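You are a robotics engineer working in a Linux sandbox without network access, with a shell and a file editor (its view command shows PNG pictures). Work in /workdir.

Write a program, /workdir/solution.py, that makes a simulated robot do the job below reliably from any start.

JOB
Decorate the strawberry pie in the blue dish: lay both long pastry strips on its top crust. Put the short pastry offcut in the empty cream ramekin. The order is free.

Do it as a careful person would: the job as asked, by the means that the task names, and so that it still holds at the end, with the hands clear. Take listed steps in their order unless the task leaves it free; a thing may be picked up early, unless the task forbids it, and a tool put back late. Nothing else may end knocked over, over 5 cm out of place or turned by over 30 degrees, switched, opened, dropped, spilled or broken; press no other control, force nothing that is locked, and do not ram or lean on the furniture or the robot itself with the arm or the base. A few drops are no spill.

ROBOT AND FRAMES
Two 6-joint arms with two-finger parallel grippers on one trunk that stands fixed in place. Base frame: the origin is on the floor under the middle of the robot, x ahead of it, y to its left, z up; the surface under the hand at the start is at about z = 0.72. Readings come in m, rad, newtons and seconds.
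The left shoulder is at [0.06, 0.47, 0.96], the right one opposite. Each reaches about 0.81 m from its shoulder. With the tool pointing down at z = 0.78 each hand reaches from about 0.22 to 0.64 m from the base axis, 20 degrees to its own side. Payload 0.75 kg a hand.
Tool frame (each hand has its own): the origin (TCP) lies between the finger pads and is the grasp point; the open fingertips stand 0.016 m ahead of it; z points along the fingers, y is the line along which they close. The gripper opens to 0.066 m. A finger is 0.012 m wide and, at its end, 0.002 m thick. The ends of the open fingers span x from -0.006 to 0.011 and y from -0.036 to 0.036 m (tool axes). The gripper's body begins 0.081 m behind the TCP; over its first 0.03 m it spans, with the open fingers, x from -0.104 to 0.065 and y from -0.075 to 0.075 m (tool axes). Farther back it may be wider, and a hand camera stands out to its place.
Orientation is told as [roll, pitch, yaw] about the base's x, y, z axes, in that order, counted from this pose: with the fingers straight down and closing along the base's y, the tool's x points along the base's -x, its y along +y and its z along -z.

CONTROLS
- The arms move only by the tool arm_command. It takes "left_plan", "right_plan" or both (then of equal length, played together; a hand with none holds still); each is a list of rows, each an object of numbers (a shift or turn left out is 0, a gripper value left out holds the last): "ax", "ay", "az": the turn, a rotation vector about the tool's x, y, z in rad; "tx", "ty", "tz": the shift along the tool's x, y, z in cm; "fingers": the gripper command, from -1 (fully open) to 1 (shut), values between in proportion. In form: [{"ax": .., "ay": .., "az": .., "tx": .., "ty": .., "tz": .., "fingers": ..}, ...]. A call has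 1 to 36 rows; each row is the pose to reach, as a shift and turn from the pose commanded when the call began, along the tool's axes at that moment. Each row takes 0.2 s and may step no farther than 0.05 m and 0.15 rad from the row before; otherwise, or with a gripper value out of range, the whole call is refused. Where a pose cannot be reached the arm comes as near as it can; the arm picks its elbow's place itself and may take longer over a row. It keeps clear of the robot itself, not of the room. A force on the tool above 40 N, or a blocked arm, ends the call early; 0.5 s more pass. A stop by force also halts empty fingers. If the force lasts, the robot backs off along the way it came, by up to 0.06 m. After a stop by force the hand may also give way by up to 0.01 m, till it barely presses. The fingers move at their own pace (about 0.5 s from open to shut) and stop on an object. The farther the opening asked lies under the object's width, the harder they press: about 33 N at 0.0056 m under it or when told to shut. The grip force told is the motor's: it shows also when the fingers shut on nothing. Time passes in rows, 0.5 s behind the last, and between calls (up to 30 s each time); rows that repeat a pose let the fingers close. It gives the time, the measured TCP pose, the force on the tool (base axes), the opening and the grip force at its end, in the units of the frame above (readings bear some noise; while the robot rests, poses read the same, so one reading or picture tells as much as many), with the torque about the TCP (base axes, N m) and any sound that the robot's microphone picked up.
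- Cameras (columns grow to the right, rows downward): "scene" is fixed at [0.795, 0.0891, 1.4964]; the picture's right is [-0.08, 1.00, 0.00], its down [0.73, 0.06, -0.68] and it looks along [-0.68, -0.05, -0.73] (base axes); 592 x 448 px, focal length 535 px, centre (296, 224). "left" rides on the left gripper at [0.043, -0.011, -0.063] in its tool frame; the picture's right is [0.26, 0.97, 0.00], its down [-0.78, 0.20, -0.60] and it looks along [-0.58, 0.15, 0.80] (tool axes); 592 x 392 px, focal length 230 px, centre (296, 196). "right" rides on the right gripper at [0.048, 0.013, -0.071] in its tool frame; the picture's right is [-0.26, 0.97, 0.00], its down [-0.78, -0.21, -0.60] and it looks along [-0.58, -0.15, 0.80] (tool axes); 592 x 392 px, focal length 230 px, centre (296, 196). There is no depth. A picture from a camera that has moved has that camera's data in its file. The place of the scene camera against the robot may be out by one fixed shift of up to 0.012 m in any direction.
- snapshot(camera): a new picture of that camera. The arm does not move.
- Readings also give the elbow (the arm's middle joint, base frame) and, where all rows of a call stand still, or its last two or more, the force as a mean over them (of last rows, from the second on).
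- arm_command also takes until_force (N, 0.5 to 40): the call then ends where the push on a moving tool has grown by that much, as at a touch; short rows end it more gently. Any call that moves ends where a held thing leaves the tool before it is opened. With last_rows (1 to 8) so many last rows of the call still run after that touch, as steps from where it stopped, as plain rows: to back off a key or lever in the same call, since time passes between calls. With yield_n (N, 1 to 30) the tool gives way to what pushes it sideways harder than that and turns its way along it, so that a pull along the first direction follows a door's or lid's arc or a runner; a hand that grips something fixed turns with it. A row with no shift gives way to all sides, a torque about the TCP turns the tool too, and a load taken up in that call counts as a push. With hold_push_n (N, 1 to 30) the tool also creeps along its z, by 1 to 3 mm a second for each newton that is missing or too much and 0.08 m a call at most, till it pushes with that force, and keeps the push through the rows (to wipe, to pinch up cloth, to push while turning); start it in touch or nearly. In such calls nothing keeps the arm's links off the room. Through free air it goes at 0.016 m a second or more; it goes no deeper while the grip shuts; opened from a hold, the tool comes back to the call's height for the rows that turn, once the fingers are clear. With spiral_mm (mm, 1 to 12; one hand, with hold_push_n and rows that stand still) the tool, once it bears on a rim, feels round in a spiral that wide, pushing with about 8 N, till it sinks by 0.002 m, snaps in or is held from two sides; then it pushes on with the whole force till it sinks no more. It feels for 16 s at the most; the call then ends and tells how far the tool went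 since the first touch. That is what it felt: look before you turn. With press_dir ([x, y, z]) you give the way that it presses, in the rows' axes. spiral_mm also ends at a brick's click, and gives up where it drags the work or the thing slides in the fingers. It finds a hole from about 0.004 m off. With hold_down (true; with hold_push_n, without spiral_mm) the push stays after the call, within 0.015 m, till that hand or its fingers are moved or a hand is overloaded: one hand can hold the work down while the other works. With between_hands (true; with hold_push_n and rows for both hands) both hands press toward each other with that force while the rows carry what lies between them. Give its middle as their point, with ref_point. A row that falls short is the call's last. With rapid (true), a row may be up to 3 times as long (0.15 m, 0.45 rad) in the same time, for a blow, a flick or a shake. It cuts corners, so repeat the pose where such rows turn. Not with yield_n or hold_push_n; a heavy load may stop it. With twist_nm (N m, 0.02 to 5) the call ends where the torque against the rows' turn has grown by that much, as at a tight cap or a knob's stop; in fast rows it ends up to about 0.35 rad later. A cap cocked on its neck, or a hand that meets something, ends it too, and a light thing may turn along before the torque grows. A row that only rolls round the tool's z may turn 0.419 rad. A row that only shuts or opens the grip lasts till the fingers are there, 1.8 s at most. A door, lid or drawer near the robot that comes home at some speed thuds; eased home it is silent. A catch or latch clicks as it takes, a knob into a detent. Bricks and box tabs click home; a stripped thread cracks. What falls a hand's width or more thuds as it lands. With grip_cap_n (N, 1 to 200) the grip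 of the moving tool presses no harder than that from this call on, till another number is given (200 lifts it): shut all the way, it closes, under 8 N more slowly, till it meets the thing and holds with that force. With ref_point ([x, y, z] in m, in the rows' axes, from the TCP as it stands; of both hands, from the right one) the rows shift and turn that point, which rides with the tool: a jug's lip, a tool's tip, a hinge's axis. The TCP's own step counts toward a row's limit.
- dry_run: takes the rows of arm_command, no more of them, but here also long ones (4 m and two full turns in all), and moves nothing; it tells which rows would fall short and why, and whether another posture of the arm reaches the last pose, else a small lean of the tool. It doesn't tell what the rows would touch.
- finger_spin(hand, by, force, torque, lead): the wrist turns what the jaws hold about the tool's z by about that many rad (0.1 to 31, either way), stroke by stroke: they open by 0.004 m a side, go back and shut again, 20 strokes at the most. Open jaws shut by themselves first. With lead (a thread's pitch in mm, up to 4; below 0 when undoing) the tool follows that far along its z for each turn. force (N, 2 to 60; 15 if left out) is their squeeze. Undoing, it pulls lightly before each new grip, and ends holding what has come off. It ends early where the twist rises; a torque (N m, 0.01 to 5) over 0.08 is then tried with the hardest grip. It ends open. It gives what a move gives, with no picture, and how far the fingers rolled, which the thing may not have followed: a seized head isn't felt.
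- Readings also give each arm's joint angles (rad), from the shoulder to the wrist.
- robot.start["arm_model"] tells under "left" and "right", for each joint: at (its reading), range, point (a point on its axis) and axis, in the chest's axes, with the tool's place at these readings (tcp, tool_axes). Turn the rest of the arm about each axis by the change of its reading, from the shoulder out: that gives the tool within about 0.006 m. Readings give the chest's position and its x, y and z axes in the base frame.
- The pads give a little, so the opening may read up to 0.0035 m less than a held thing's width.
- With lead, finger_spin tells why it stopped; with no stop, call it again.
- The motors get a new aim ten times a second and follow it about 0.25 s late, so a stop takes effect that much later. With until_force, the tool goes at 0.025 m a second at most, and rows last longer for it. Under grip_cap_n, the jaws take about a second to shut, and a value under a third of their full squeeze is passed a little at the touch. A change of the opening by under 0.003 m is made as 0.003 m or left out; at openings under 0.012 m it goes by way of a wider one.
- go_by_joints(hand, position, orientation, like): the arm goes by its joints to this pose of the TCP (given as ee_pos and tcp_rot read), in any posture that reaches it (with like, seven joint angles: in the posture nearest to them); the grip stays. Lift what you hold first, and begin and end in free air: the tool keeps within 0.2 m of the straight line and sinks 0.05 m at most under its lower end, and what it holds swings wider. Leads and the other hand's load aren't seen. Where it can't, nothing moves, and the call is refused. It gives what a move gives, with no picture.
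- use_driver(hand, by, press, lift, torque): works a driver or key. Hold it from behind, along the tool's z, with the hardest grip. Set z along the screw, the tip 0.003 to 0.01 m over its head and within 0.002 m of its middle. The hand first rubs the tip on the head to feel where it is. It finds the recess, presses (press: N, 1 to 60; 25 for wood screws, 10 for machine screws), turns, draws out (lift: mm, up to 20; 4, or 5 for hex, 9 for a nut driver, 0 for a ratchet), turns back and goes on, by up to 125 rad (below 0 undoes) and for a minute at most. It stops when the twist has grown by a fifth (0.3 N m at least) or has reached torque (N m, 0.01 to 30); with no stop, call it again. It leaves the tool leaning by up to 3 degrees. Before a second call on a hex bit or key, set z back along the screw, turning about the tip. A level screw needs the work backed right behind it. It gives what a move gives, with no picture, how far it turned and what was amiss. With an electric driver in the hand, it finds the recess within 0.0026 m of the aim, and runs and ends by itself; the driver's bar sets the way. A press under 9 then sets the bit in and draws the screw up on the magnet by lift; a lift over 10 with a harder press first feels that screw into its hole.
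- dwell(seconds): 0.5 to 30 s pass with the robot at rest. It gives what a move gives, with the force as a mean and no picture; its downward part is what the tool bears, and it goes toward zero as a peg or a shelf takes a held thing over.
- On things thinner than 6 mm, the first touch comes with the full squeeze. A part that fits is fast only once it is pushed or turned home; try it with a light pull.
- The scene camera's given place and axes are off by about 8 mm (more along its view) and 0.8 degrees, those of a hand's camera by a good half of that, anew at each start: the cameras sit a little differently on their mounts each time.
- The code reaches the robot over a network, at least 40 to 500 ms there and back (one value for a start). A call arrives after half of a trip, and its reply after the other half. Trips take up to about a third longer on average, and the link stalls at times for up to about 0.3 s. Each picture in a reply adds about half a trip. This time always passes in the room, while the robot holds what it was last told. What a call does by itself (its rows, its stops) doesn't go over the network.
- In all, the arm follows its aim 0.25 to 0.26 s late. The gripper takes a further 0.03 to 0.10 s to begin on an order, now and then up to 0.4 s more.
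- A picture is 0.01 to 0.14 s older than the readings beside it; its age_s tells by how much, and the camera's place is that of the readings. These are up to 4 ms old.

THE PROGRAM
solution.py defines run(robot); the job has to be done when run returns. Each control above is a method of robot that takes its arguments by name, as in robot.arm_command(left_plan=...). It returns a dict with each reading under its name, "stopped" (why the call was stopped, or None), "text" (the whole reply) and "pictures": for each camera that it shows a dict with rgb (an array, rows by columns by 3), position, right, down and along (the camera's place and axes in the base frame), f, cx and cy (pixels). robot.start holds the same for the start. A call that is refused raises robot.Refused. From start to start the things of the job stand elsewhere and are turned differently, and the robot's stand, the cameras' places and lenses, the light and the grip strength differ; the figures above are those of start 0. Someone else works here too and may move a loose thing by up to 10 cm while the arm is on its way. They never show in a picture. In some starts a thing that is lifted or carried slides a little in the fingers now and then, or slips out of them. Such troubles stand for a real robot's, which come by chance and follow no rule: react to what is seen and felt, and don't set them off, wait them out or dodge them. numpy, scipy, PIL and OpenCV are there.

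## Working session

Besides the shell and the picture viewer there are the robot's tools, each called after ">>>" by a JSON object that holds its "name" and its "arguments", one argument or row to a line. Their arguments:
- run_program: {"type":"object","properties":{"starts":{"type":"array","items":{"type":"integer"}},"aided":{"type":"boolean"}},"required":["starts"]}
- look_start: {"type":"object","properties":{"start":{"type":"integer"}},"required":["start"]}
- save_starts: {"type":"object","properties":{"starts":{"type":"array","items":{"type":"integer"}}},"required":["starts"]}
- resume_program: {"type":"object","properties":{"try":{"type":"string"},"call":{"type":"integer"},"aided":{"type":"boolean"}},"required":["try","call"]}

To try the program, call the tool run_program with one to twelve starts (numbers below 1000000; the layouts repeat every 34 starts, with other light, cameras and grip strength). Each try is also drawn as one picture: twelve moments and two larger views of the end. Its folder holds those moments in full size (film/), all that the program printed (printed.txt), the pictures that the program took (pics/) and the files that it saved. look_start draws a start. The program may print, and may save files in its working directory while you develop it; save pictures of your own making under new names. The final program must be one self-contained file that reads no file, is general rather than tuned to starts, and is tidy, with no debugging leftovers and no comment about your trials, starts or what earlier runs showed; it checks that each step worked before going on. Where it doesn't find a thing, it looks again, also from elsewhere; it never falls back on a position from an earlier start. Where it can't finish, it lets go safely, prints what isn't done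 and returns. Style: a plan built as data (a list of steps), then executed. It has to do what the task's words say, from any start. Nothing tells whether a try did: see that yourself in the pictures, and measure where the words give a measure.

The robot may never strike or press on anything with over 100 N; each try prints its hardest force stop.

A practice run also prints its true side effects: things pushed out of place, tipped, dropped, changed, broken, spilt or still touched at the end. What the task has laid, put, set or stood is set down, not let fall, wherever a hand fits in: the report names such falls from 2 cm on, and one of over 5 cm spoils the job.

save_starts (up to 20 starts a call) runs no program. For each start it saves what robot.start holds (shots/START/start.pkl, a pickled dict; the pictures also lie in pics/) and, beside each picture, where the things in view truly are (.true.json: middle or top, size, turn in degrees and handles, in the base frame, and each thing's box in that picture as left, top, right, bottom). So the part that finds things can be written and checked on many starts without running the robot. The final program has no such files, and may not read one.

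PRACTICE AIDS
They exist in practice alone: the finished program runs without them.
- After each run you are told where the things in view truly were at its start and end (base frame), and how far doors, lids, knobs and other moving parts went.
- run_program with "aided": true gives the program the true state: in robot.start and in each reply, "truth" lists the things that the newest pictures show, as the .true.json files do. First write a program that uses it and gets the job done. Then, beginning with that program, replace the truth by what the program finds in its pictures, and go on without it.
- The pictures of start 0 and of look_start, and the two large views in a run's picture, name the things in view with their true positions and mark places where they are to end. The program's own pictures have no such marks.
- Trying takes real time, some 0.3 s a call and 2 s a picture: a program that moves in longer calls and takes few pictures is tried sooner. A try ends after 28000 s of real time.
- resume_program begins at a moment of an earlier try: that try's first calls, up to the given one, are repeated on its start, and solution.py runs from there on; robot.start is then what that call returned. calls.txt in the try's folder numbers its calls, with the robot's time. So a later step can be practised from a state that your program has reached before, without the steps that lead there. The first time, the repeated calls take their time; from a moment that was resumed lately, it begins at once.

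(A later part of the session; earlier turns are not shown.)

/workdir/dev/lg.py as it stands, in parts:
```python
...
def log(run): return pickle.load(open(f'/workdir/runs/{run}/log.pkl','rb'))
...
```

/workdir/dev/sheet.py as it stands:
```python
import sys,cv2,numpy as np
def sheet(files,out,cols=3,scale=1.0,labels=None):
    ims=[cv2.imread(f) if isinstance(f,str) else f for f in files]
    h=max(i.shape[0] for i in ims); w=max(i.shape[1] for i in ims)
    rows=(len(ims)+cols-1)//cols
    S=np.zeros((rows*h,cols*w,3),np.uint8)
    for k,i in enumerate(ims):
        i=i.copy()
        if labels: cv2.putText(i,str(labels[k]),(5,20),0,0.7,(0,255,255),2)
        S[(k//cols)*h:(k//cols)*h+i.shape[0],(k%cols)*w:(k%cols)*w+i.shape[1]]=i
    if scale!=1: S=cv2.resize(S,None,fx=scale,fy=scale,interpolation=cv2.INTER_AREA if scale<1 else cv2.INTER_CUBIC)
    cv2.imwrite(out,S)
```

```bash
cd /workdir && cat dev/src/c_job.py
```

```text
# ---------------------------------------------------------------------------------------- steps

GOALS = {"offcut": RAMEKIN, "strip": PIE}
WANTED = {"offcut": 1, "strip": 2}
DELIVERY = ("pinch", "carry_to_goal", "lay_in_goal")
ROUNDS, MOST_HANDLING = 18, 7
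SCENE_ERROR = 0.04
# Where the left hand looks for what the scene camera does not show; the right hand mirrors it.
LOOKOUTS = np.array([[0.28, 0.14, TABLE + 0.2], [0.28, 0.42, TABLE + 0.2], [0.45, 0.2, TABLE + 0.2]])
HOVER_HEIGHTS = (0.11, 0.04)
APPROACH_OPENING, LEAST_OPENING = 0.026, 0.005
PINCH_OFFSET = 0.005  # from a strip's middle
UNLOAD = 0.005
SQUEEZE = 0.25  # of the pastry's width; a harder pinch frays it and makes it cling
LEAST_SQUEEZE = 0.0028
# A leaning hand pinches with the fingers' corners: (lean, further share of the width to squeeze).
LEANING_SQUEEZE = np.array([[0.0, 0.0], [0.15, 0.1], [0.4, 0.1], [0.55, 0.37]])
SQUEEZE_IN_DENT = 0.0023
SQUEEZE_PER_MISS = {"offcut": 0.002, "strip": 0.0012}
LANES = (0.037, -0.037, 0.0)  # beside the middle of the pie, one for each strip set down
WIPE_FORCES = (2.5, 3, 4, 4, 5, 5, 5, 5)  # newtons; soft food dents under more
WIPE_TURN = 2.7  # from one wipe's direction to the next
# A hanging strip is drawn out flat as it comes down. Each waypoint is (distance from its place,
# height), and grows by LAYING_GROWTH times the pinch's offset from the strip's middle.
LAYING_PATH = np.array([[0.010, 0.041], [-0.001, 0.025], [0.0, 0.016]])
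LAYING_GROWTH = np.array([[2.0, 1.45], [1.1, 0.55], [0.0, 0.0]])


@dataclass(frozen=True)
class Step:
    """One entry of the plan: a method of Job, the hand, and the piece as it lies or is to lie."""
    action: str
    hand: str
    piece: Piece


@dataclass(frozen=True)
class Load:
    """What a hand holds: the piece and the scene as they were, the pinch's offset from its middle, and its lean."""
    piece: Piece
    scene: View
    offset: float
    lean: float
    resting_place: tuple = None  # the place and the vessel, once it has been set down


def laying_path(xy, floor, stance, offset):
    """Return the waypoints that lay a strip with its middle at a place, the longer end first."""
    back, height = (LAYING_PATH + abs(offset) * LAYING_GROWTH).T
    return np.column_stack([xy + np.outer(offset - np.sign(offset) * back, direction(stance.heading)), floor + height])


def given_benefit(piece):
    """Return a piece as near to a shoulder as the scene camera's error allows."""
    hand = min(SHOULDERS, key=lambda hand: distance(piece.xy, SHOULDERS[hand][:2]))
    return replace(piece, xy=piece.xy - SCENE_ERROR * direction(bearing(hand, piece.xy)))


def pastry_at_fingers(arm):
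    """Tell if pastry shows at the finger ends.

    In a pinch it is known by its colour. Open fingers are moved between two pictures instead:
    even a thread that clings moves with them, while the background stays.
    """
    opening, other = arm.opening, None
    if opening > APPROACH_OPENING - 0.003:
        arm.set_opening(opening + 0.012)
        other = arm.look(level=False)
        arm.set_opening(opening)
    view = arm.look(level=False)
    pixels = beyond_fingers(view, arm.tcp, arm.axes, arm.opening)
    if other:
        return count_changes(view, other, pixels) > 6
    return (read_pixels(view.yellow, pixels) > arm.load.piece.yellow - 0.08).sum() > 80


def count_near(xy, places, radius):
    return int(sum(distance(np.reshape(places, (-1, 2)), xy) < radius))


class Job:
    def __init__(self, robot):
        self.robot = robot
        self.arms = {hand: Arm(robot, hand) for hand in SHOULDERS}
        self.scene = View(robot.start["pictures"]["scene"])
        self.vessels = {}
        self.loose = []
        self.bare_table = np.empty((0, 2))
        self.known_ground = np.empty((0, 2))  # where pastry or bare table has been seen
        self.handled_spots = []  # where a piece was laid aside, or lay when a step with it failed
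        self.laid = dict.fromkeys(WANTED, 0)
        self.lanes = list(LANES)
        self.lane_heading = None

    # ---- surveying

    def look_at_scene(self):
        self.scene = View(self.robot.snapshot(camera="scene")["pictures"]["scene"])
        return self.scene

    def take_in(self, view, area, least_score):
        """Add to the map what a view shows within an area and the map still lacks."""
        for vessel in {PIE, RAMEKIN} - set(self.vessels):
            xy = find_vessel(view, vessel, area, least_score, from_afar=True)
            if xy is not None:
                self.vessels[vessel] = xy
        self.loose += self.new_pieces(view, area, FLAT)

    def new_pieces(self, view, area, least_width):
        taken = [(xy, vessel.radius + 0.01) for vessel, xy in self.vessels.items()]
        taken += [(piece.xy, 0.055) for piece in self.loose]
        return [piece for piece in find_pieces(view, area, 0.001, least_width)
                if (piece.clear or view is self.scene and count_near(piece.xy, self.known_ground, 0.05))
                and all(distance(piece.xy, xy) > radius for xy, radius in taken)]

    def map_is_complete(self):
        missing = sum(WANTED.values()) - sum(self.laid.values())
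        return missing == 0 or len(self.vessels) == 2 and len(self.loose) >= missing

    def survey(self):
        """Map the vessels and the loose pastry; the hands look about if something is missing."""
        for arm in self.arms.values():
            arm.go_home()
        earlier = {kind: [piece.xy for piece in self.loose if piece.kind == kind] for kind in WANTED}
        self.vessels, self.loose = {}, []
        self.take_in(self.look_at_scene(), WORK_AREA, 0.45)
        for spot in reversed(self.handled_spots):
            if not self.map_is_complete():
                crumpled = self.new_pieces(self.scene, around(spot, 0.1), CRUMPLED)
                self.loose += sorted(crumpled, key=lambda piece: distance(piece.xy, spot))[:1]
        for lookout in LOOKOUTS:
            for hand, arm in self.arms.items():
                if not self.map_is_complete():
                    self.clear_way_for(hand)
                    arm.travel(lookout * np.sign(SHOULDERS[hand]), UPRIGHT)
                    self.take_in(arm.look(), around(arm.tip[:2] + [0.1, 0], 0.24), 0.6)
        self.name_pieces(earlier)
        if self.loose:
            self.bare_table = find_bare_table(self.scene, self.loose[0].xy, 0.004)
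            self.known_ground = np.vstack([self.known_ground, self.bare_table, *(piece.xy for piece in self.loose)])

    def name_pieces(self, earlier):
        """Tell the offcut from the strips, and take back the count of any piece that lies loose."""
        def was_offcut(piece):
            return count_near(piece.xy, earlier["offcut"], 0.035) - count_near(piece.xy, earlier["strip"], 0.035)

        likeliest = sorted(self.loose, key=lambda piece: (piece.clear, piece.area))[-sum(WANTED.values()):]
        self.loose = sorted(likeliest, key=lambda piece: piece.area - 400e-6 * was_offcut(piece))
        if self.loose:
            first, strips_to_lay = self.loose[0], WANTED["strip"] - self.laid["strip"]
            signs = (first.small, was_offcut(first), not self.laid["offcut"], len(self.loose) > strips_to_lay)
            kinds = ["offcut"] * int(sum(signs) >= 2) + ["strip"] * WANTED["strip"]
            self.loose = [replace(piece, kind=kind) for piece, kind in zip(self.loose, kinds)]
        for kind, wanted in WANTED.items():
            self.laid[kind] = min(self.laid[kind], wanted - sum(piece.kind == kind for piece in self.loose))

    # ---- planning

    def plan(self):
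        """Return the steps for all loose pieces; those that have to be passed on or gave trouble come last."""
        routes = [self.route(piece) or self.route(given_benefit(piece))
                  for piece in sorted(self.loose, key=self.times_handled) if self.times_handled(piece) < MOST_HANDLING]
        return [step for steps in sorted(routes, key=len) for step in steps]

    def times_handled(self, piece):
        return count_near(piece.xy, self.handled_spots, 0.06)

    def route(self, piece):
        """Return the easiest steps that take a piece to its goal, or none if there is no way."""
        goal = GOALS[piece.kind]
        if goal not in self.vessels:
            return []
        taking = {hand: gripping_stance(hand, piece, self.vessels).strain for hand in self.arms}
        laying = {hand: best_stance(hand, at_height(self.vessels[goal], goal.floor), self.vessels).strain
                  for hand in self.arms}
        hand = min(self.arms, key=lambda hand: taking[hand] + laying[hand])
        if np.isfinite(taking[hand] + laying[hand]):
            return [Step(action, hand, piece) for action in DELIVERY]
        giver, taker = min(taking, key=taking.get), min(laying, key=laying.get)
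        passed = self.passing_place(piece, giver, taker) if np.isfinite(taking[giver] + laying[taker]) else None
        if passed is None:
            return []
        return [Step("pinch", giver, piece), Step("carry_across", giver, passed), Step("lay_on_table", giver, passed),
                *(Step(action, taker, passed) for action in DELIVERY)]

    def passing_place(self, piece, giver, taker):
        """Find how to lay a piece on the bare table so that both hands reach it, above all the taker."""
        reaches = {hand: distance(self.bare_table, shoulder[:2]) for hand, shoulder in SHOULDERS.items()}
        spots = self.bare_table[np.argsort(np.maximum(reaches[giver] - 0.09, reaches[taker]))[:180:9]]
        options = [replace(piece, xy=xy, angle=angle) for xy in spots for angle in HEADINGS[:len(HEADINGS) // 2]]
        lean = gripping_stance(giver, piece, self.vessels).lean
        costs = [0.2 * self.laying_stance(giver, option, lean).strain
                 + gripping_stance(taker, option, self.vessels).strain for option in options]
        return options[np.argmin(costs)] if np.isfinite(costs).any() else None

    def laying_stance(self, hand, piece, lean):
        """Choose the stance for laying a piece on the table; with the lean of its pinch it lands flat."""
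        tip, headings = at_height(piece.xy, TABLE), [piece.angle, piece.angle + np.pi]
        stance = best_stance(hand, tip, self.vessels, headings, leans=[lean])
        if np.isfinite(stance.strain):
            return stance
        stance = best_stance(hand, tip, self.vessels, headings)
        return replace(stance, strain=stance.strain + 50)

    # ---- acting

    def execute(self, step):
        try:
            self.clear_way_for(step.hand)
            getattr(self, step.action)(self.arms[step.hand], step.piece)
        except Setback:
            self.handled_spots.append(step.piece.xy)
            raise

    def clear_way_for(self, hand):
        for other, arm in self.arms.items():
            if other != hand and distance(arm.tip, PARKING[other]) > 0.03:
                arm.travel(PARKING[other], UPRIGHT)

    def empty_hands(self):
        """Let go of what has been set down, and lay back what is still carried; tell if the hands are empty."""
        for arm in 2 * list(self.arms.values()):
            try:
                if arm.load and arm.load.resting_place:
                    self.let_go(arm, arm.load)
                elif arm.load:
                    self.put_back(arm, arm.load.piece)
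            except (Setback, self.robot.Refused) as setback:
                print(f"Setback: {setback}.")
        return not any(arm.load for arm in self.arms.values())

    def put_back(self, arm, piece):
        arm.travel(at_height(piece.xy, BARE_TABLE.hover), gripping_stance(arm.hand, piece, self.vessels))
        if not self.is_empty(arm, piece.xy, BARE_TABLE):
            self.lay_on_table(arm, piece)

    # ---- taking a piece

    def see_piece(self, view, piece, within):
        """Find a piece again: one of its size within that distance, or else a doubtful one right at its place."""
        neighbours = [each.xy for each in self.loose if distance(each.xy, piece.xy) > 0.04]

        def unlike(other):
            return other.small != (piece.kind == "offcut")

        def could_be(other, doubtful):
            off = distance(other.xy, piece.xy)
            too_big = piece.kind == "offcut" and other.area > 850e-6
            near_enough = off < (min(within, 0.04) if doubtful or unlike(other) or not other.clear else within)
            return near_enough and not too_big and not count_near(other.xy, neighbours, min(off, 0.06))

        area = around(piece.xy, within + 0.06)
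        found = [other for other in find_pieces(view, area, 0.0007) if could_be(other, False)]
        if not found and self.times_handled(piece):
            found = [other for other in find_pieces(view, area, 0.0007, CRUMPLED) if could_be(other, True)]
        best = min(found, key=lambda other: distance(other.xy, piece.xy) + 0.1 * unlike(other), default=None)
        return best and replace(best, kind=piece.kind)

    def hover_over_piece(self, arm, piece):
        """Come down over a piece by stages, finding it anew each time; return it and the last view."""
        stage = 0
        for _ in range(7):
            stance = gripping_stance(arm.hand, piece, self.vessels)
            if not np.isfinite(stance.strain):
                raise Setback(f"the {piece.kind} is out of the {arm.hand} hand's reach")
            height = HOVER_HEIGHTS[stage]
            back = height * np.tan(stance.lean) + 0.01
            tip = at_height(piece.xy - back * direction(stance.heading), TABLE + height)
            if stage == 0 or abs(stance.heading - arm.stance.heading) > 0.6:
                arm.travel(tip, stance, opening=APPROACH_OPENING)
            else:
                arm.move(tip, stance, 0.006)
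            view = arm.look()
            if stage == 0 and RAMEKIN in self.vessels:
                self.see_vessel(view, RAMEKIN, least_score=0.6)  # the gripper's body has to stay clear of it
            seen = self.see_piece(view, piece, 0.145)
            if seen is None and stage == 0:
                break
            steady = seen is not None and distance(seen.xy, piece.xy) < (0.025 if stage else 0.06)
            piece = seen or piece
            if steady and stage:
                return piece, view
            stage = int(steady)
        raise Setback(f"the {piece.kind} is not where it was")

    def pinch(self, arm, piece):
        """Pinch a piece across its width: tighter with a leaning hand or after a miss, and anew if it is loose."""
        misses = self.times_handled(piece)
        piece, offset, width = self.straddle(arm, piece)
        slant = abs(arm.stance.lean - LEVEL_LEAN)
        tighter = width * np.interp(slant, *LEANING_SQUEEZE.T)
        scene = self.look_at_scene()
        opening = width - max(SQUEEZE * width, LEAST_SQUEEZE) - tighter - SQUEEZE_PER_MISS[piece.kind] * misses
        least = min(LEAST_OPENING, 0.4 * width)
        for tries_left in reversed(range(3 if slant < STEEP_LEAN else 1)):
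            if arm.squeeze(max(opening, least)) or opening < least or not tries_left:
                break
            arm.set_opening(APPROACH_OPENING)
            dent = width_at(arm.look(level=False), arm.tip[:2], arm.stance.heading)
            opening = np.clip(dent - SQUEEZE_IN_DENT - tighter, opening - 0.005, opening - 0.001)
        arm.load = Load(piece, scene, offset, arm.stance.lean)

    def straddle(self, arm, piece):
        """Stand the fingers on the table on both sides of a piece.

        Returns the piece as last seen, how far ahead of its middle they stand, and its width there.
        """
        piece, view = self.hover_over_piece(arm, piece)
        ahead = direction(arm.stance.heading)
        offset, spot = 0.0, piece.xy
        if piece.kind == "strip":
            # Just off the middle, so that one end hangs lower, and away from the gap under it.
            offsets = spread(0.016, 0.001)
            gap = offsets[room_from_gaps(view, piece.xy + offsets[:, None] * ahead).argmin()]
            offset = -np.copysign(PINCH_OFFSET, gap)
            spot = piece.xy + (offset + 0.005 * np.sin(arm.stance.lean)) * ahead
        arm.move(at_height(spot, TABLE + 0.016), within=0.005, pace=0.015)
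        close_up = self.see_piece(arm.look(level=False), piece, 0.02) or piece
        spot, width = close_up.section(spot, arm.stance.heading)
        if not arm.lower(spot, TABLE - 0.012) or arm.tip[2] > TABLE + 0.012:
            raise Setback("the fingers did not come to rest on the table")
        arm.command(UNLOAD * UP)  # only takes the weight off the fingers, as the joints are soft
        return piece, offset, width

    # ---- carrying it

    def carry_to_goal(self, arm, piece):
        vessel = GOALS[piece.kind]
        xy, stance = self.place_in(arm, vessel)
        if arm.load.offset:
            tip = laying_path(xy, vessel.floor, stance, arm.load.offset)[0]
        else:
            tip = at_height(xy, vessel.hover)
        self.carry(arm, tip, stance, vessel)

    def carry_across(self, arm, piece):
        stance = self.laying_stance(arm.hand, piece, arm.load.lean)
        self.carry(arm, at_height(piece.xy, BARE_TABLE.hover), stance, BARE_TABLE)

    def carry(self, arm, tip, stance, vessel):
        """Carry the load to a place over a vessel, and see that it has come along."""
        piece = arm.load.piece
        arm.swing(tip, stance)
        left = find_pieces(self.look_at_scene(), around(piece.xy, 0.12), 0.001)
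        if piece.kind == "offcut":
            left += find_pieces(self.scene, around(piece.xy, 0.12), 0.001, CRUMPLED)
        left_behind = count_near(piece.xy, [other.xy for other in left], 0.06)
        if left_behind and self.is_empty(arm, tip[:2], vessel):
            raise Setback(f"the {piece.kind} did not come up")

    def is_empty(self, arm, xy, vessel):
        """Check, low over a place in a vessel, that nothing hangs from the fingers."""
        upright, over = arm.stance, at_height(xy, vessel.glance)
        stance = glancing_stance(arm.hand, over, self.vessels, upright.heading, self.bare_table)
        arm.move(over, pace=0.015)
        arm.move(over + at_height((0.008 + 0.36 * vessel.radius) * direction(stance.heading), 0.0), stance, 0.006, 0.02)
        if not pastry_at_fingers(arm):
            arm.load = None
        arm.move(over, upright, pace=0.025)
        return arm.load is None

    # ---- laying it down

    def see_vessel(self, view, vessel, least_score=0.45):
        """Find a vessel again near its last place; tell if it was there."""
        last = self.vessels[vessel]
        xy = find_vessel(view, vessel, around(last, 0.14), least_score, from_afar=view is self.scene, expected=last)
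        if xy is not None:
            self.vessels[vessel] = xy
        return xy is not None

    def line_up(self, arm, vessel):
        """Close in by sight on the place in a vessel that the next piece gets, with the stance for it."""
        for _ in range(10):
            low = arm.tip[2] < vessel.rim + 0.025
            from_hand = self.see_vessel(arm.look(level=vessel is RAMEKIN and not low), vessel)
            seen = from_hand or self.see_vessel(self.look_at_scene(), vessel)
            if not seen and arm.tip[2] > TRAVEL_HEIGHT - 0.015:
                raise Setback(f"the {vessel.name} is not where it was")
            xy, stance = self.place_in(arm, vessel)
            off = distance(xy, arm.tip[:2])
            if not from_hand:
                arm.travel(at_height(xy, TRAVEL_HEIGHT), stance)
            elif off > 0.06:
                arm.travel(at_height(xy, vessel.hover), stance)
            elif vessel is PIE or low and off < 0.01:
                return xy, stance
            else:
                arm.move(at_height(xy, vessel.rim + 0.014), stance, 0.006, 0.025)
        raise Setback(f"the {arm.hand} hand did not get over the {vessel.name}")

    def place_in(self, arm, vessel):
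        """Return the place and the stance for the next piece; the strips lie side by side."""
        xy, headings = self.vessels[vessel], HEADINGS
        if vessel is PIE:
            if self.lane_heading is None:
                self.lane_heading = self.easiest_stance(arm, at_height(xy, vessel.floor), headings).heading
            xy = xy + self.lanes[0] * direction(self.lane_heading + np.pi / 2)
            headings = self.lane_heading + np.array([0, np.pi])
        return xy, self.easiest_stance(arm, at_height(xy, vessel.floor), headings)

    def easiest_stance(self, arm, tip, headings):
        stance = best_stance(arm.hand, tip, self.vessels, headings, (wrap(headings - arm.stance.heading) / 1.5) ** 2)
        if not np.isfinite(stance.strain):
            raise Setback(f"the {arm.hand} hand does not reach {np.round(tip, 2)}")
        return stance

    def lay_in_goal(self, arm, piece):
        vessel = GOALS[piece.kind]
        xy, stance = self.line_up(arm, vessel)
        if vessel is PIE:
            self.lanes.append(self.lanes.pop(0))
        self.set_down(arm, xy, stance, vessel)

    def lay_on_table(self, arm, piece):
        """Lay the load on the middle of a slat, as near as can be to how the piece is to lie."""
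        stance = self.laying_stance(arm.hand, piece, arm.load.lean)
        if distance(arm.tip[:2], piece.xy) > 0.05 or arm.tip[2] < BARE_TABLE.hover - 0.02:
            arm.travel(at_height(piece.xy, BARE_TABLE.hover), stance)
        places = cells_of(around(piece.xy, 0.028), 0.002).reshape(-1, 2)
        xy = places[(room_from_gaps(arm.look(), places) - 0.2 * distance(places, piece.xy)).argmax()]
        self.handled_spots.append(xy)
        self.set_down(arm, xy, stance, BARE_TABLE)

    def set_down(self, arm, xy, stance, vessel):
        """Lower the load till it lies on a vessel's floor or on the table, and let go of it."""
        floor, offset = vessel.floor, arm.load.offset
        spot = xy + offset * direction(stance.heading)
        if offset:
            first, *others = laying_path(xy, floor, stance, offset)
            arm.move(first, stance, 0.006, 0.02)
            for waypoint in others:
                arm.command(waypoint - arm.tip, pace=0.006)
        elif vessel is BARE_TABLE:
            arm.move(at_height(spot, floor + 0.03), stance, 0.006, 0.02)
        self.lower_into(arm, spot, vessel)
        arm.load = replace(arm.load, resting_place=(spot, vessel))
        self.let_go(arm, arm.load)

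    def let_go(self, arm, load):
        """Leave a load where it has been set down; in its goal it counts once it is seen to lie there."""
        xy, vessel = load.resting_place
        arm.set_opening(vessel.release)
        self.work_free(arm, xy, vessel)
        if vessel is BARE_TABLE:
            return
        if vessel is PIE:
            arm.travel(PARKING[arm.hand], UPRIGHT)
            arrived = not crust_is_bare(load.scene, self.look_at_scene(), xy)
        else:
            self.line_up(arm, vessel)
            arrived = shows_in_ramekin(arm.look(level=False), self.vessels[vessel])
        if not arrived:
            raise Setback(f"the {load.piece.kind} does not show at the {vessel.name}")
        self.laid[load.piece.kind] += 1

    def lower_into(self, arm, xy, vessel):
        """Lower the fingers close to a vessel's floor; leaning steeply, they may come to rest on its rim first."""
        arm.lower(xy, vessel.floor + 0.006 + 0.005 * abs(np.sin(arm.stance.lean)))
        if arm.tip[2] > max(vessel.floor + 0.025, vessel.rim * (arm.stance.lean > STEEP_LEAN)):
            raise Setback("the fingers were held up on their way down")

    def work_free(self, arm, xy, vessel):
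        """Draw the open fingers away; pastry that clings to them is wiped off where it is to stay."""
        for count, force in enumerate((None, *WIPE_FORCES)):
            if force:
                xy = self.line_up(arm, vessel)[0] if vessel is RAMEKIN else xy
                self.lower_into(arm, xy, vessel)
                arm.wipe(vessel.stroke * direction(arm.stance.heading + count * WIPE_TURN), force, vessel.floor - 0.008)
            for height, reach in vessel.sways:
                if vessel.floor + height > arm.tip[2]:
                    arm.lift_clear(at_height(xy, vessel.floor + height))
                arm.sway(reach)
            if self.is_empty(arm, xy, vessel):
                return
        raise Setback(f"the {arm.load.piece.kind} clings to the fingers")

    # ---- ending

    def withdraw(self):
        """Leave the hands clear; what they still carry is set down where they are."""
        for arm in self.arms.values():
            try:
                if arm.load and not arm.load.resting_place:
                    arm.lower(arm.tip[:2], TABLE + 0.01)
                    arm.set_opening(APPROACH_OPENING)
                arm.rise(TRAVEL_HEIGHT)
            except (Setback, self.robot.Refused) as setback:
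                print(f"Setback: {setback}.")

    def report(self):
        for kind, wanted in WANTED.items():
            missing = wanted - self.laid[kind]
            if missing:
                print(f"Not done: {missing} of {wanted} {kind}(s) not seen to lie at the {GOALS[kind].name}.")


def run(robot):
    job = Job(robot)
    for rounds_left in reversed(range(ROUNDS + 1)):
        try:
            job.survey()
            plan = job.plan() if rounds_left else []
            if not plan:
                break
            for step in plan:
                job.execute(step)
        except (Setback, robot.Refused) as setback:
            print(f"Setback: {setback}.")
            if not job.empty_hands():
                break
    job.withdraw()
    job.report()
```

```bash
cd /workdir && cat dev/src/a_see.py; cat dev/build.sh; cat dev/bench.sh; cat dev/ed.py; cat dev/ends.py
```

```text
"""Lay two pastry strips on the pie's top crust and put the offcut in the cream ramekin.

The scene camera gives a rough map, from which a plan (a list of steps) is built. Each step is
steered and checked with the hand's own camera. After the plan, or after a step that failed, the
table is surveyed anew and whatever is still to do is planned again.

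Units are metres and radians, in the base frame unless the tool's axes are named.
"""
from dataclasses import dataclass, replace

import cv2
import numpy as np
from scipy.ndimage import grey_closing, map_coordinates
from scipy.spatial.transform import Rotation

TABLE = 0.72
PASTRY_TOP = TABLE + 0.003
SLAT_PITCHES = (0.04, 0.065)
TRAVEL_HEIGHT = TABLE + 0.145  # lets a hanging strip clear the pie's rim
WORK_AREA = ((0.14, -0.75), (0.95, 0.75))
FLAT, CRUMPLED = 0.0065, 0.0035  # the least width of pastry that lies flat, and that is crumpled or on edge

UP = np.array([0.0, 0.0, 1.0])
POINTING_DOWN = np.diag([-1.0, 1.0, -1.0])
FULL_OPENING = 0.066
# In the tool's axes: the point between the finger ends, and the edge of one finger end (with y
# counted outward from its pad).
TIP = np.array([0.003, 0.0, 0.016])
FINGER_EDGE = np.array([[0.0112, 0.0060, 0.0020], [0.0078, 0.0005, 0.0160],
                        [-0.0019, 0.0004, 0.0165], [-0.0096, 0.0026, 0.0005]])


@dataclass(frozen=True)
class Vessel:
    """A round thing that takes pastry; rim and floor are heights in the base frame."""
    name: str
    radius: float
    rim: float
    floor: float
    foot_radius: float  # 0 where the side differs in colour from the top
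    hover: float  # the height at which the fingers arrive over it
    glance: float  # the height at which they are checked for pastry that clings
    release: float  # how wide they may open in it
    stroke: float  # how far they may be wiped over its floor
    sways: tuple  # (height over the floor, reach) for each sway that frees them on their way up


PIE = Vessel("pie", 0.124, rim=TABLE + 0.054, floor=TABLE + 0.055, foot_radius=0.0,
             hover=TABLE + 0.105, glance=TABLE + 0.12, release=0.05, stroke=0.024, sways=((0.035, 0.024),))
RAMEKIN = Vessel("ramekin", 0.0445, rim=TABLE + 0.044, floor=TABLE + 0.006, foot_radius=0.04,
                 hover=TABLE + 0.085, glance=TABLE + 0.074, release=0.028, stroke=0.017,
                 sways=((0.018, 0.008), (0.026, 0.008), (0.05, 0.004)))
BARE_TABLE = Vessel("table", 0.045, rim=TABLE, floor=TABLE, foot_radius=0.0,
                    hover=TABLE + 0.07, glance=TABLE + 0.055, release=0.05, stroke=0.024, sways=((0.035, 0.024),))


@dataclass
class Piece:
    """A piece of pastry that lies loose; it is clear where bare table was seen all round it."""
    xy: np.ndarray
    angle: float
    area: float
    clear: bool
    cells: np.ndarray
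    yellow: float  # as the camera that found it sees it
    kind: str = None

    @property
    def small(self):
        return self.area < 680e-6

    def section(self, spot, heading):
        """Return the middle and the width of the piece where fingers at a spot close on it."""
        across = direction(heading + np.pi / 2)
        apart = abs((self.cells - spot) @ direction(heading))
        low, high = np.percentile((self.cells[apart < apart.min() + 0.005] - spot) @ across, [5, 95])
        return spot + across * (low + high) / 2, (high - low) / 0.9


# ------------------------------------------------------------------------------------- geometry

def unit(vectors):
    return vectors / np.linalg.norm(vectors, axis=-1, keepdims=True)


def direction(angle):
    return np.stack([np.cos(angle), np.sin(angle)], axis=-1)


def wrap(angle, period=2 * np.pi):
    return (angle + period / 2) % period - period / 2


def distance(a, b):
    return np.linalg.norm(np.subtract(a, b), axis=-1)


def turn(vector):
    return Rotation.from_rotvec(vector).as_matrix()


def turn_vector(matrix):
    return Rotation.from_matrix(matrix).as_rotvec()


def at_height(xy, z):
    return np.concatenate([xy, np.full(np.shape(xy)[:-1] + (1,), z)], axis=-1)


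def grid(*ranges):
    return np.stack(np.meshgrid(*ranges, indexing="ij"), axis=-1)


def spread(half, step):
    return np.arange(-round(half / step), round(half / step) + 1) * step


def around(xy, half):
    return np.asarray(xy) - half, np.asarray(xy) + half


def cells_of(area, step):
    (x0, y0), (x1, y1) = area
    return grid(np.arange(x0, x1, step), np.arange(y0, y1, step))


def disc(diameter, step):
    size = int(diameter / step) | 1
    return cv2.getStructuringElement(cv2.MORPH_ELLIPSE, (size, size))


def grow(mask, by, step):
    return cv2.dilate(mask.astype(np.uint8), disc(2 * by, step)) > 0


# --------------------------------------------------------------------------------------- seeing

class View:
    """A picture with its camera's pose, split into lightness, yellowness and redness."""

    def __init__(self, picture):
        self.rgb = np.asarray(picture["rgb"], np.uint8)
        self.position = np.array(picture["position"], float)
        self.axes = np.column_stack([picture[name] for name in ("right", "down", "along")])
        self.focal = picture["f"]
        self.centre = np.array([picture["cx"], picture["cy"]]) - 0.5
        smooth = cv2.GaussianBlur(self.rgb.astype(np.float32), (0, 0), 0.7)
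        red, green, blue = cv2.split(np.log(smooth + 10))
        self.light = smooth.mean(axis=2) / max(np.percentile(smooth.mean(axis=2), 95), 1.0)
        self.glare = np.interp(smooth.mean(axis=2), (200, 235), (0.0, 1.0))
        self.yellow = green - blue
        self.red = red - green - np.percentile((red - green)[self.light > 0.4], 15)  # less the colour cast

    def swing(self, rotation, pivot):
        self.position = pivot + rotation @ (self.position - pivot)
        self.axes = rotation @ self.axes

    def pixels(self, points):
        local = (points - self.position) @ self.axes
        return self.centre + self.focal * local[..., :2] / np.maximum(local[..., 2:], 1e-4)

    def rays(self, pixels):
        return unit(at_height((pixels - self.centre) / self.focal, 1.0) @ self.axes.T)

    def sample(self, image, points, outside=0.0):
        return read_pixels(image, self.pixels(points), outside)


def read_pixels(image, pixels, outside=0.0):
    return map_coordinates(image, [pixels[..., 1], pixels[..., 0]], order=1, cval=outside)


def fit_camera_mount(view, tcp, axes, opening):
    """Find how far a hand camera sits from its told place, from where it sees the finger ends.

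    Returns the shift in the tool's axes and how clearly the fingers stood out (0 to 1).
    """
    shares = np.linspace(0.1, 0.9, 9)[:, None]
    points, normals = [], []
    for side in (-1, 1):
        edge = tcp + ((FINGER_EDGE + [0, opening / 2, 0]) * [1, side, 1]) @ axes.T
        for start, end in zip(edge, edge[1:]):
            along = unit(view.pixels(end) - view.pixels(start))
            points.extend(start + shares * (end - start))
            normals.extend([side * np.array([-along[1], along[0]])] * len(shares))
    points, normals = np.array(points), np.array(normals)
    shade = np.log(view.light + 0.05)
    best = np.zeros(3)
    for half, step, band in ((0.012, 0.001, 2.5), (0.0015, 0.00025, 1.2)):
        across = spread(half, step)
        shifts = best + grid(across, across, 2 * across).reshape(-1, 3) @ view.axes.T
        pixels = view.pixels(points - shifts[:, None])
        contrast = read_pixels(shade, pixels + band * normals) - read_pixels(shade, pixels - band * normals)
        scores = np.tanh(contrast).mean(axis=1)
        best = shifts[scores.argmax()]
    return axes.T @ best, scores.max()


def fit_table_tilt(view):
    """Return the turn that makes the table level in this view, or None if too little of it shows.

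    The gaps between the slats are parallel, which gives the slope along them, and evenly
    spaced, which gives the slope across them.
    """
    lines = cv2.createLineSegmentDetector().detect(cv2.cvtColor(view.rgb, cv2.COLOR_RGB2GRAY))[0]
    if lines is None:
        return None
    ends = lines.reshape(-1, 2, 2)
    rays = view.rays(ends)
    lengths, middles = distance(ends[:, 0], ends[:, 1]), unit(rays.sum(axis=1))
    height = view.position[2] - TABLE
    near = (lengths > 18) & (-middles[:, 2] > height / np.hypot(height, 0.38))
    if near.sum() < 12:
        return None
    lengths, middles, normals = lengths[near], middles[near], unit(np.cross(rays[near, 0], rays[near, 1]))

    def agreement(ways):
        miss = (ways @ normals.T) / np.sqrt(1.001 - (ways @ middles.T) ** 2)
        return np.exp(-(miss / 0.012) ** 2)

    bearing, slope = grid(np.arange(0, np.pi, 0.009), spread(0.2, 0.009)).reshape(-1, 2).T
    ways = unit(np.column_stack([direction(bearing), slope]))
    along = ways[(agreement(ways) @ lengths).argmax()]
    for _ in range(4):
        along = np.linalg.eigh((normals.T * agreement(along) * lengths ** 2) @ normals)[1][:, 0]
    gaps = agreement(along) > 0.2
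    if gaps.sum() < 12 or lengths[gaps].sum() < 1500:
        return None

    across = unit(np.cross(UP, along))
    up = np.cross(along, across)
    angles = np.arctan2(middles[gaps] @ across, -middles[gaps] @ up)
    dark_side = np.sign(np.cross(normals[gaps], middles[gaps]) @ along)
    weights = np.sqrt(lengths[gaps]) / np.sqrt(lengths[gaps]).sum()
    slope, pitch = grid(spread(0.2, 0.002), np.geomspace(*SLAT_PITCHES, 150)).reshape(-1, 2).T
    phases = np.exp(2j * np.pi * height * np.tan(angles - slope[:, None]) / pitch[:, None])
    evenness = sum(np.abs(phases @ (weights * (dark_side == side))) for side in (-1, 1))
    if evenness.max() < 0.85:
        return None
    slope = slope[evenness.argmax()]
    return turn(np.cross(up * np.cos(slope) - across * np.sin(slope), UP))


def room_from_gaps(view, places):
    """Tell how far each of some neighbouring places lies from the middle of a gap between slats."""
    middle, steps = places.mean(axis=0), spread(0.1, 0.001)
    ways = direction(np.radians(np.arange(0, 180, 1.5)))
    frames = np.stack([ways, ways[:, ::-1] * [-1, 1]], axis=1)
    points = middle + grid(steps, spread(0.08, 0.008)) @ frames[:, None]
    shade = np.log(view.sample(view.light, at_height(points, TABLE)) + 0.05)
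    depths = np.minimum(grey_closing(shade, (1, 13, 1)) - shade, 0.7).mean(axis=2)
    best = depths.var(axis=1).argmax()
    pitches = np.linspace(*SLAT_PITCHES, 100)
    waves = np.exp(2j * np.pi * steps / pitches[:, None]) @ np.maximum(depths[best] - np.median(depths[best]), 0) ** 2
    pitch, wave = pitches[abs(waves).argmax()], waves[abs(waves).argmax()]
    return abs(wrap((places - middle) @ ways[best] - np.angle(wave) / (2 * np.pi) * pitch, pitch))


def runs_on(view, xy, angle, length):
    """Tell if a patch goes on beyond an end as a dark or yellowish line, as a gap between slats does."""
    beyond = np.outer((-1, 1), length / 2 + 0.015 + spread(0.01, 0.001))
    frame = direction(angle + np.array([0, np.pi / 2]))
    points = at_height(xy + grid(beyond.ravel(), spread(0.014, 0.001)) @ frame, PASTRY_TOP)
    marks = view.sample(view.yellow, points) / 0.09 - np.log(view.sample(view.light, points) + 0.05) / 0.25
    lined = marks[:, 12:17].max(axis=1) > np.maximum(marks[:, :5].mean(axis=1), marks[:, -5:].mean(axis=1)) + 1
    return lined.reshape(beyond.shape).mean(axis=1).max() > 0.7


def find_pieces(view, area, step, least_width=FLAT):
    """Find the loose pastry in an area: small patches, yellower than the plain top around them."""
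    cells = cells_of(area, step)
    points = at_height(cells, PASTRY_TOP)
    light, yellow, red = (view.sample(image, points) for image in (view.light, view.yellow, view.red))
    bleach = 1 / (1 + 0.8 * view.sample(view.glare, points))
    seen = light > 0.16
    if not seen.any():
        return []
    usual = np.median(yellow[seen])
    coded = np.clip(np.where(seen, yellow - usual, 0) * 400 + 128, 0, 255).astype(np.uint8)
    ground = usual + (cv2.medianBlur(coded, int(0.05 / step) | 1).astype(float) - 128) / 400
    excess = (yellow - ground) / bleach
    pastry = (seen & (excess > 0.09) & (red < 0.35)).astype(np.uint8)
    cores = cv2.morphologyEx(pastry, cv2.MORPH_OPEN, disc(least_width, step))
    count, labels = cv2.connectedComponents(pastry & cv2.dilate(cores, disc(0.018, step)))
    candidates = []
    for label in range(1, count):
        patch = (labels == label) & (cores > 0)
        size = patch.sum() * step ** 2
        if 4.5 * least_width ** 2 < size < 1700e-6 and np.median(excess[patch]) > 0.115:
            offsets = cells[patch] - cells[patch].mean(axis=0)
            axis = np.linalg.eigh(offsets.T @ offsets)[1][:, 1]
            length, width = np.ptp(offsets @ axis) + step, np.ptp(offsets @ [-axis[1], axis[0]]) + step
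            longest = 0.045 + 10 * least_width  # what is narrower and longer is a gap between slats
            if 2.5 * least_width < length < longest and width < 0.05 and least_width < size / length < 0.026:
                angle = np.arctan2(axis[1], axis[0])
                if size / length > 0.009 or not runs_on(view, cells[patch].mean(axis=0), angle, length):
                    candidates.append((patch, angle, size))
    taken = grow(np.isin(labels, [labels[patch][0] for patch, _, _ in candidates]) & (cores > 0), 0.004, step)
    pieces = []
    for patch, angle, size in candidates:
        ring = grow(patch, 0.0075 + least_width, step) & ~taken
        paler = yellow < np.median((yellow - 0.08 * bleach)[patch])
        plain = ring & seen & paler & (red < np.median(red[patch]) + 0.1)
        darkness = np.median(light[ring]) / np.median(light[patch])
        in_gap = least_width < FLAT and darkness > 1.8
        if plain.sum() > max(0.8 * (ring & seen).sum(), 0.3 * ring.sum()) and not in_gap:
            clear = 0.9 < darkness < 1.3 and plain.sum() > 0.92 * ring.sum()
            pieces.append(Piece(cells[patch].mean(axis=0), angle, size, clear, cells[patch], np.median(yellow[patch])))
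    return pieces


def find_bare_table(view, near, step):
    """Return the places around a piece of pastry that have 6 cm of bare table on every side."""
    cells = cells_of(around(near, 0.4), step)
    points = at_height(cells, TABLE)
    light, yellow, red = (view.sample(image, points) for image in (view.light, view.yellow, view.red))
    sample = (abs(distance(cells, near) - 0.04) < 0.015) & (light > 0.16)
    if not sample.any():
        return np.empty((0, 2))
    bare = (light > 0.45 * np.median(light[sample])) & (yellow < np.median(yellow[sample]) + 0.06) \
        & (red < np.median(red[sample]) + 0.06)
    bare = cv2.morphologyEx(bare.astype(np.uint8), cv2.MORPH_CLOSE, disc(0.016, step))
    return cells[cv2.erode(bare, disc(0.12, step), borderValue=0) > 0]


def width_at(view, xy, heading):
    """Measure the pastry that lies along a heading, at a place between the open fingers."""
    across = spread(0.012, 0.0002)
    frame = direction(heading + np.array([0, np.pi / 2]))
    points = at_height(xy + grid(spread(0.003, 0.001), across) @ frame, PASTRY_TOP)
    yellow, lit = view.sample(view.yellow, points), view.sample(view.light, points) > 0.16
    halfway = (np.median(yellow[:, abs(across) < 0.002]) + np.median(view.yellow[view.light > 0.7])) / 2
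    return np.median(((yellow > halfway) & lit).sum(axis=1)) * 0.0002


def beyond_fingers(view, tcp, axes, opening):
    """Return the pixels just beyond the finger ends, where pastry that hangs from them shows."""
    ends = view.pixels(tcp + (FINGER_EDGE[1] + [0, opening / 2, 0]) * [[1, -1, 1], [1, 1, 1]] @ axes.T)
    along = unit(ends[1] - ends[0])
    band = grid(np.arange(-30, 31), np.arange(5, 12)) @ [along, (along[1], -along[0])]
    return (ends[:, None, None] + band).reshape(-1, 2)


def count_changes(view, other, pixels):
    """Count at how many of some pixels two pictures from one place differ, allowing for the arm's creep."""
    first, second = (np.log(cv2.GaussianBlur(each.rgb.astype(np.float32), (0, 0), 0.8) + 25) for each in (view, other))
    second += np.median(first - second, axis=(0, 1))
    shifted = pixels + grid(spread(5, 1), spread(5, 1)).reshape(-1, 1, 2)
    square, excesses = np.ones((3, 3)), []
    for a, b in zip(cv2.split(first), cv2.split(second)):
        for sign in (-1, 1):
            excesses.append(read_pixels(sign * a, pixels) - read_pixels(cv2.dilate(sign * b, square), shifted))
            excesses.append(read_pixels(sign * b, shifted) - read_pixels(cv2.dilate(sign * a, square), pixels))
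    return (np.max(excesses, axis=0) > 0.1).sum(axis=1).min()


def shows_in_ramekin(view, xy):
    """Tell if a narrow patch of the ramekin's floor is more orange than its surroundings, as pastry is."""
    cells = cells_of(around(xy, 0.036), 0.001)
    orange = cv2.GaussianBlur(view.sample(view.yellow + view.red, at_height(cells, RAMEKIN.floor)), (0, 0), 1)
    ridges = cv2.morphologyEx(orange, cv2.MORPH_TOPHAT, disc(0.027, 0.001))[distance(cells, xy) < 0.028]
    return np.percentile(ridges, 96) - np.median(ridges) > 0.055


def crust_is_bare(before, after, xy):
    """Tell if the crust around a place is in view and unchanged; a strip differs from it only by its shading."""
    cells = cells_of(around(xy, 0.05), 0.001)
    points = at_height(cells[distance(cells, xy) < 0.05], PIE.floor)
    now, then = (view.sample(view.light, points, np.nan) + 0.05 for view in (after, before))
    change = np.log(now / then)[~np.isnan(now)]
    return len(change) > 0.75 * len(points) and (abs(change - np.median(change)) > 0.07).sum() < 80


def outline_scores(view, vessel, centres, band):
    """Tell for each centre how well a yellowish outline of the vessel's shape stands there."""
    normals = direction(np.linspace(0, 2 * np.pi, 48, endpoint=False))
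    edge = centres[:, None] + vessel.radius * normals
    if vessel.foot_radius:
        eye, scale = view.position[:2], (view.position[2] - vessel.rim) / (view.position[2] - TABLE)
        foot = eye + (centres[:, None] + vessel.foot_radius * normals - eye) * scale
        edge = np.where(((foot - edge) * normals).sum(axis=-1, keepdims=True) > 0, foot, edge)
    lit = np.where((view.light > 0.2) & (view.red < 0.35), view.yellow, np.nan)
    surroundings = lit if vessel.foot_radius else view.yellow
    inside, middle, outside = (view.sample(image, at_height(edge + offset * normals, vessel.rim), np.nan)
                               for image, offset in ((lit, -band), (lit, -0.5 * vessel.radius), (surroundings, band)))
    contrast = np.tanh((np.fmin(inside, middle + 0.03) - outside) / 0.12)
    seen = ~np.isnan(inside + outside)
    return np.where(seen, contrast, 0).sum(axis=1) / np.maximum(seen.sum(axis=1), 0.35 * len(normals)) \
        * (0.7 + 0.3 * seen.mean(axis=1))


def could_be_ramekin(view, centres):
    """Tell for each centre if white table lies around it, and if it is less red than wood or the floor."""
    normals = direction(np.linspace(0, 2 * np.pi, 24, endpoint=False))
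    outside = at_height(centres[:, None] + 0.075 * normals, TABLE)
    inside = at_height(centres[:, None] + np.vstack([0.02 * normals, 0.036 * normals]), RAMEKIN.rim)
    tint = view.yellow - np.median(view.yellow[view.light > 0.8])
    white = view.sample(1.0 * (view.light > 0.5) * (tint < 0.07), outside)
    cream = view.sample((view.light > 0.2) * (tint > 0.07) * np.sign(0.155 - view.red), inside)
    return (white.mean(axis=1) > 0.22) & (cream.mean(axis=1) > 0.1)


def find_vessel(view, vessel, area, least_score, from_afar, expected=None):
    """Return the middle of the pie or the ramekin within an area, or None; nearer to an expected place is likelier."""
    band = 0.003 + 0.05 * vessel.radius
    centres = cells_of(area, 0.006).reshape(-1, 2)
    scores = outline_scores(view, vessel, centres, band + 0.002)
    if from_afar and vessel is RAMEKIN:
        scores *= could_be_ramekin(view, centres)
    if expected is not None:
        scores -= 1.5 * distance(centres, expected)
    centres = cells_of(around(centres[scores.argmax()], 0.008), 0.001).reshape(-1, 2)
    scores = outline_scores(view, vessel, centres, band)
    top = scores > scores.max() - 0.03
    return centres[top].mean(axis=0) if scores.max() > least_score else None
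#!/bin/bash
cd /workdir/dev/src
cat a_see.py b_arm.py c_job.py > ../core.py
if [ "$1" = final ]; then cp ../core.py /workdir/solution.py; else cat ../core.py z_dev.py > /workdir/solution.py; fi
python3 -m py_compile /workdir/solution.py && wc -l /workdir/solution.py; rm -rf /workdir/__pycache__
#!/bin/bash
cd /workdir/dev/src; cat a_see.py b_arm.py c_job.py $(for f in "$@"; do echo $f.py; done) z_dev.py > /workdir/solution.py; python3 -m py_compile /workdir/solution.py; rm -rf /workdir/__pycache__; date
def sub(path, old, new):
    s=open(path).read(); assert s.count(old)==1,(path,old[:60],s.count(old)); open(path,'w').write(s.replace(old,new))
def between(path, a, b, new):
    s=open(path).read(); i=s.index(a); j=s.index(b,i) if b else len(s); open(path,'w').write(s[:i]+new+s[j:])
A,B,C='/workdir/dev/src/a_see.py','/workdir/dev/src/b_arm.py','/workdir/dev/src/c_job.py'
import sys,glob,os
sys.path.insert(0,'/workdir/dev')
from lg import *
ims,labs=[],[]
for d in sorted(glob.glob(f'/workdir/runs/{sys.argv[1]}_start*'),key=lambda d:int(d.split('start')[1])):
    if len(sys.argv)>2 and d.split('start')[1] not in sys.argv[2:]: continue
    f=sorted(glob.glob(d+'/pics/*scene.png'))[-1]; im=cv2.imread(f)
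    ims.append(im[190:448,40:592]); labs.append(d.split('start')[1])
sheet(ims,'/workdir/dev/view/a.png',3,1,labs)
```

```bash
cd /workdir && cat dev/lg.py; cat dev/pose.py; cat dev/src/z_dev.py; ls runs | tail -15; ls runs/086_start246
```

```text
import sys,pickle,cv2,numpy as np
sys.path.insert(0,'/workdir/dev')
from sheet import sheet
np.set_printoptions(precision=4,suppress=True,linewidth=190)
def log(run): return pickle.load(open(f'/workdir/runs/{run}/log.pkl','rb'))
def short(k): return '/'.join(k['tag'].split('/')[-2:])
def pics(run,a=0,b=10000): return [(i,short(k),list(r['pictures'].values())[0]) for i,(n,k,r) in enumerate(log(run)) if n=='snapshot' and a<=i<=b]
if __name__=='__main__':
    run,mode=sys.argv[1:3]; a,b=(int(sys.argv[3]),int(sys.argv[4])) if len(sys.argv)>3 else (0,10000)
    if mode in('pics','crop'):
        P=pics(run,a,b); f=(lambda im:im) if mode=='pics' else (lambda im:im[0:260,166:426])
        sheet([f(p['rgb'])[...,::-1] for i,t,p in P],'/workdir/dev/view/a.png',4 if mode=='pics' else 7,0.7 if mode=='pics' else 1,[f'{i} {t.split("/")[-1]}' for i,t,p in P])
    else:
        for i,(n,k,r) in enumerate(log(run)):
            if not(a<=i<=b) or i==0: continue
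            if n=='snapshot':
                if mode in('truth','all'):
                    for t in r.get('truth',[]):
                        if 'corners' in t and 'pastry' in t['name']:
                            c=np.array(t['corners']); print(i,short(k),t['name'][7:],t['centre'],'top',t['top_z'],'sides',np.round(np.linalg.norm(c-np.roll(c,1,0),axis=1)*1000)[:2])
                elif mode=='calls': print(i,'snap')
            elif mode in('calls','all'):
                h='left' if 'left_plan' in k else 'right'; row=k[h+'_plan'][-1]
                print(i,short(k),h[0],len(k[h+'_plan']),np.round([row.get(a,0)*10 for a in ('tx','ty','tz')],1),'t',r['time'],r[h+'_ee_pos'],'F',r[h+'_wrist_force'],r[h+'_gripper_width'],r['stopped'] or '')
import sys; sys.path.insert(0,'/workdir/dev')
from lg import *
import core
run,a,b=sys.argv[1],int(sys.argv[2]),int(sys.argv[3])
for i,(n,k,r) in enumerate(log(run)):
    if a<=i<=b and n=='arm_command':
        h='left' if 'left_plan' in k else 'right'; A=core.Rotation.from_euler('xyz',r[h+'_tcp_rot']).as_matrix()@core.POINTING_DOWN; p=np.array(r[h+'_ee_pos']); row=k[h+'_plan'][-1]
        note=[l for l in r['text'].split('\n') if 'short' in l or 'reach' in l]
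        print(i,k['tag'].split('/')[-2],len(k[h+'_plan']),np.round([row.get(a,0)*10 for a in ('tx','ty','tz')]).astype(int),np.round((p+A@core.TIP)*1000).astype(int),'h%.2f l%.2f'%(core.wrap(np.arctan2(A[1,1],A[0,1])-np.pi/2),np.arccos(-A[2,2])),'R%.0f'%(1000*core.distance(p+A@core.WRIST,core.SHOULDERS[h])),np.round(r[h+'_wrist_force']).astype(int),np.round(r[h+'_joint angles'],2)[[0,1,3,4,5,6]] if len(sys.argv)>4 else '',note[0][:100] if note else '')


# ---- development recorder
import pickle as _pickle, time as _time, traceback as _tb
np.set_printoptions(precision=4, suppress=True)
class _Rec:
    def __init__(s, r): s.r = r; s.start = r.start; s.Refused = r.Refused; s.log = [("start", None, r.start)]
    def __getattr__(s, n):
        def f(**k):
            r = getattr(s.r, n)(**k)
            tag = "/".join(fr.name for fr in _tb.extract_stack()[:-1] if fr.name not in ("<module>", "run", "execute", "f", "command", "look"))
            s.log.append((n, dict(k, tag=tag), r))
            if r.get("stopped") and "left the tool" not in r["stopped"]: print("  STOP", len(s.log) - 1, tag.split("/")[-3:], r["stopped"])
            return r
        return f
_run = run
def run(robot):
    rec = _Rec(robot); t = _time.time()
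    try: _run(rec)
    finally:
        print("calls", len(rec.log), "real", round(_time.time() - t)); _pickle.dump(rec.log, open("log.pkl", "wb"))
083_start36
084_start42
085_start14
086_start236
086_start237
086_start238
086_start239
086_start240
086_start241
086_start242
086_start243
086_start244
086_start245
086_start246
086_start247
calls.txt
checks.pkl
film
film.png
log.pkl
pics
printed.txt
solution.py
```

```bash
cd /workdir && cat > dev/lowers.py <<'E'
import sys,glob
sys.path.insert(0,'/workdir/dev')
from lg import *
import core
rows=[]
for d in sorted(glob.glob('/workdir/runs/08[0-6]_start*')+glob.glob('/workdir/runs/07[4-9]_start*')):
    try: L=log(d.split('/')[-1])
    except Exception as e: continue
    cur=[]
    for i,(n,k,r) in enumerate(L+[('x',{'tag':''},None)]):
        if n=='arm_command' and k['tag'].split('/')[-2:][0]=='lower':
            h='left' if 'left_plan' in k else 'right'
            A=core.Rotation.from_euler('xyz',r[h+'_tcp_rot']).as_matrix()@core.POINTING_DOWN
            cur.append((i,(np.array(r[h+'_ee_pos'])+A@core.TIP)[2],r[h+'_wrist_force'][2],k['tag'].split('/')[-3]))
        elif cur:
            rows.append((d.split('/')[-1],cur)); cur=[]
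print(len(rows))
mx=np.array([max(c[2] for c in cur) for d,cur in rows]); print(np.percentile(mx,[10,50,75,90,95,99,100]))
for d,cur in rows:
    if max(c[2] for c in cur)>15: print(d,cur[0][0],cur[0][3],[(round((c[1]-.72)*1000,1),round(c[2])) for c in cur][-8:])
E
python3 dev/lowers.py | sed 's/np.float64//g' | cut -c1-220 | tail -50
```

```text
271
[ 5.5   7.5  11.2  13.6  19.6  29.39 33.  ]
074_start212 14 straddle [((8.9), 8), ((4.6), 8), ((2.9), 8), ((0.5), 6), ((0.4), 21), ((0.5), 33)]
074_start212 62 straddle [((7.4), 6), ((5.1), 6), ((4.2), 6), ((2.2), 6), ((0.3), 6), ((0.2), 13), ((0.1), 19)]
074_start212 117 straddle [((7.3), 5), ((4.9), 6), ((3.4), 5), ((1.0), 7), ((0.9), 10), ((0.8), 16)]
074_start212 184 straddle [((9.6), 6), ((6.2), 5), ((3.2), 4), ((1.7), 5), ((1.0), 12), ((0.9), 13), ((0.9), 20)]
074_start220 13 straddle [((8.2), 5), ((5.6), 6), ((4.7), 14), ((4.7), 21), ((4.7), 30)]
074_start220 238 straddle [((7.5), 6), ((4.5), 5), ((4.3), 12), ((4.3), 18)]
074_start220 323 straddle [((6.4), 6), ((4.6), 10), ((4.5), 15), ((4.5), 25)]
074_start220 388 straddle [((7.5), 5), ((5.2), 6), ((4.4), 14), ((4.4), 23), ((4.4), 26)]
074_start220 498 straddle [((8.4), 4), ((5.1), 5), ((4.3), 13), ((4.3), 16), ((4.3), 21)]
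074_start220 552 straddle [((9.1), 5), ((5.1), 5), ((4.0), 12), ((4.0), 17), ((4.0), 22)]
074_start220 585 straddle [((7.3), 6), ((5.0), 6), ((4.5), 15), ((4.5), 20)]
074_start220 650 straddle [((7.4), 6), ((4.6), 9), ((4.5), 18), ((4.5), 24)]
077_start229 126 straddle [((9.2), 5), ((7.1), 5), ((3.8), 6), ((2.7), 6), ((0.2), 7), ((-0.9), 9), ((-0.9), 14), ((-0.9), 18)]
077_start230 121 straddle [((10.8), 6), ((7.4), 6), ((3.8), 6), ((1.8), 5), ((-0.0), 6), ((-1.0), 10), ((-1.0), 16), ((-1.0), 21)]
086_start246 12 straddle [((8.3), 6), ((3.9), 7), ((1.9), 7), ((0.4), 13), ((0.3), 29), ((0.5), 7)]
086_start246 111 straddle [((9.0), 7), ((5.4), 7), ((3.4), 6), ((2.5), 7), ((1.3), 9), ((1.2), 15), ((1.1), 22)]
086_start246 165 straddle [((8.4), 6), ((5.2), 7), ((3.0), 8), ((1.6), 7), ((0.3), 15), ((0.2), 27), ((0.2), 28)]
086_start246 214 straddle [((8.7), 7), ((5.1), 7), ((2.8), 4), ((1.1), 8), ((0.4), 9), ((0.1), 25), ((0.0), 32)]
086_start247 11 straddle [((9.1), 6), ((6.0), 5), ((3.9), 6), ((-0.2), 6), ((-1.3), 9), ((-1.3), 13), ((-1.4), 17)]
```

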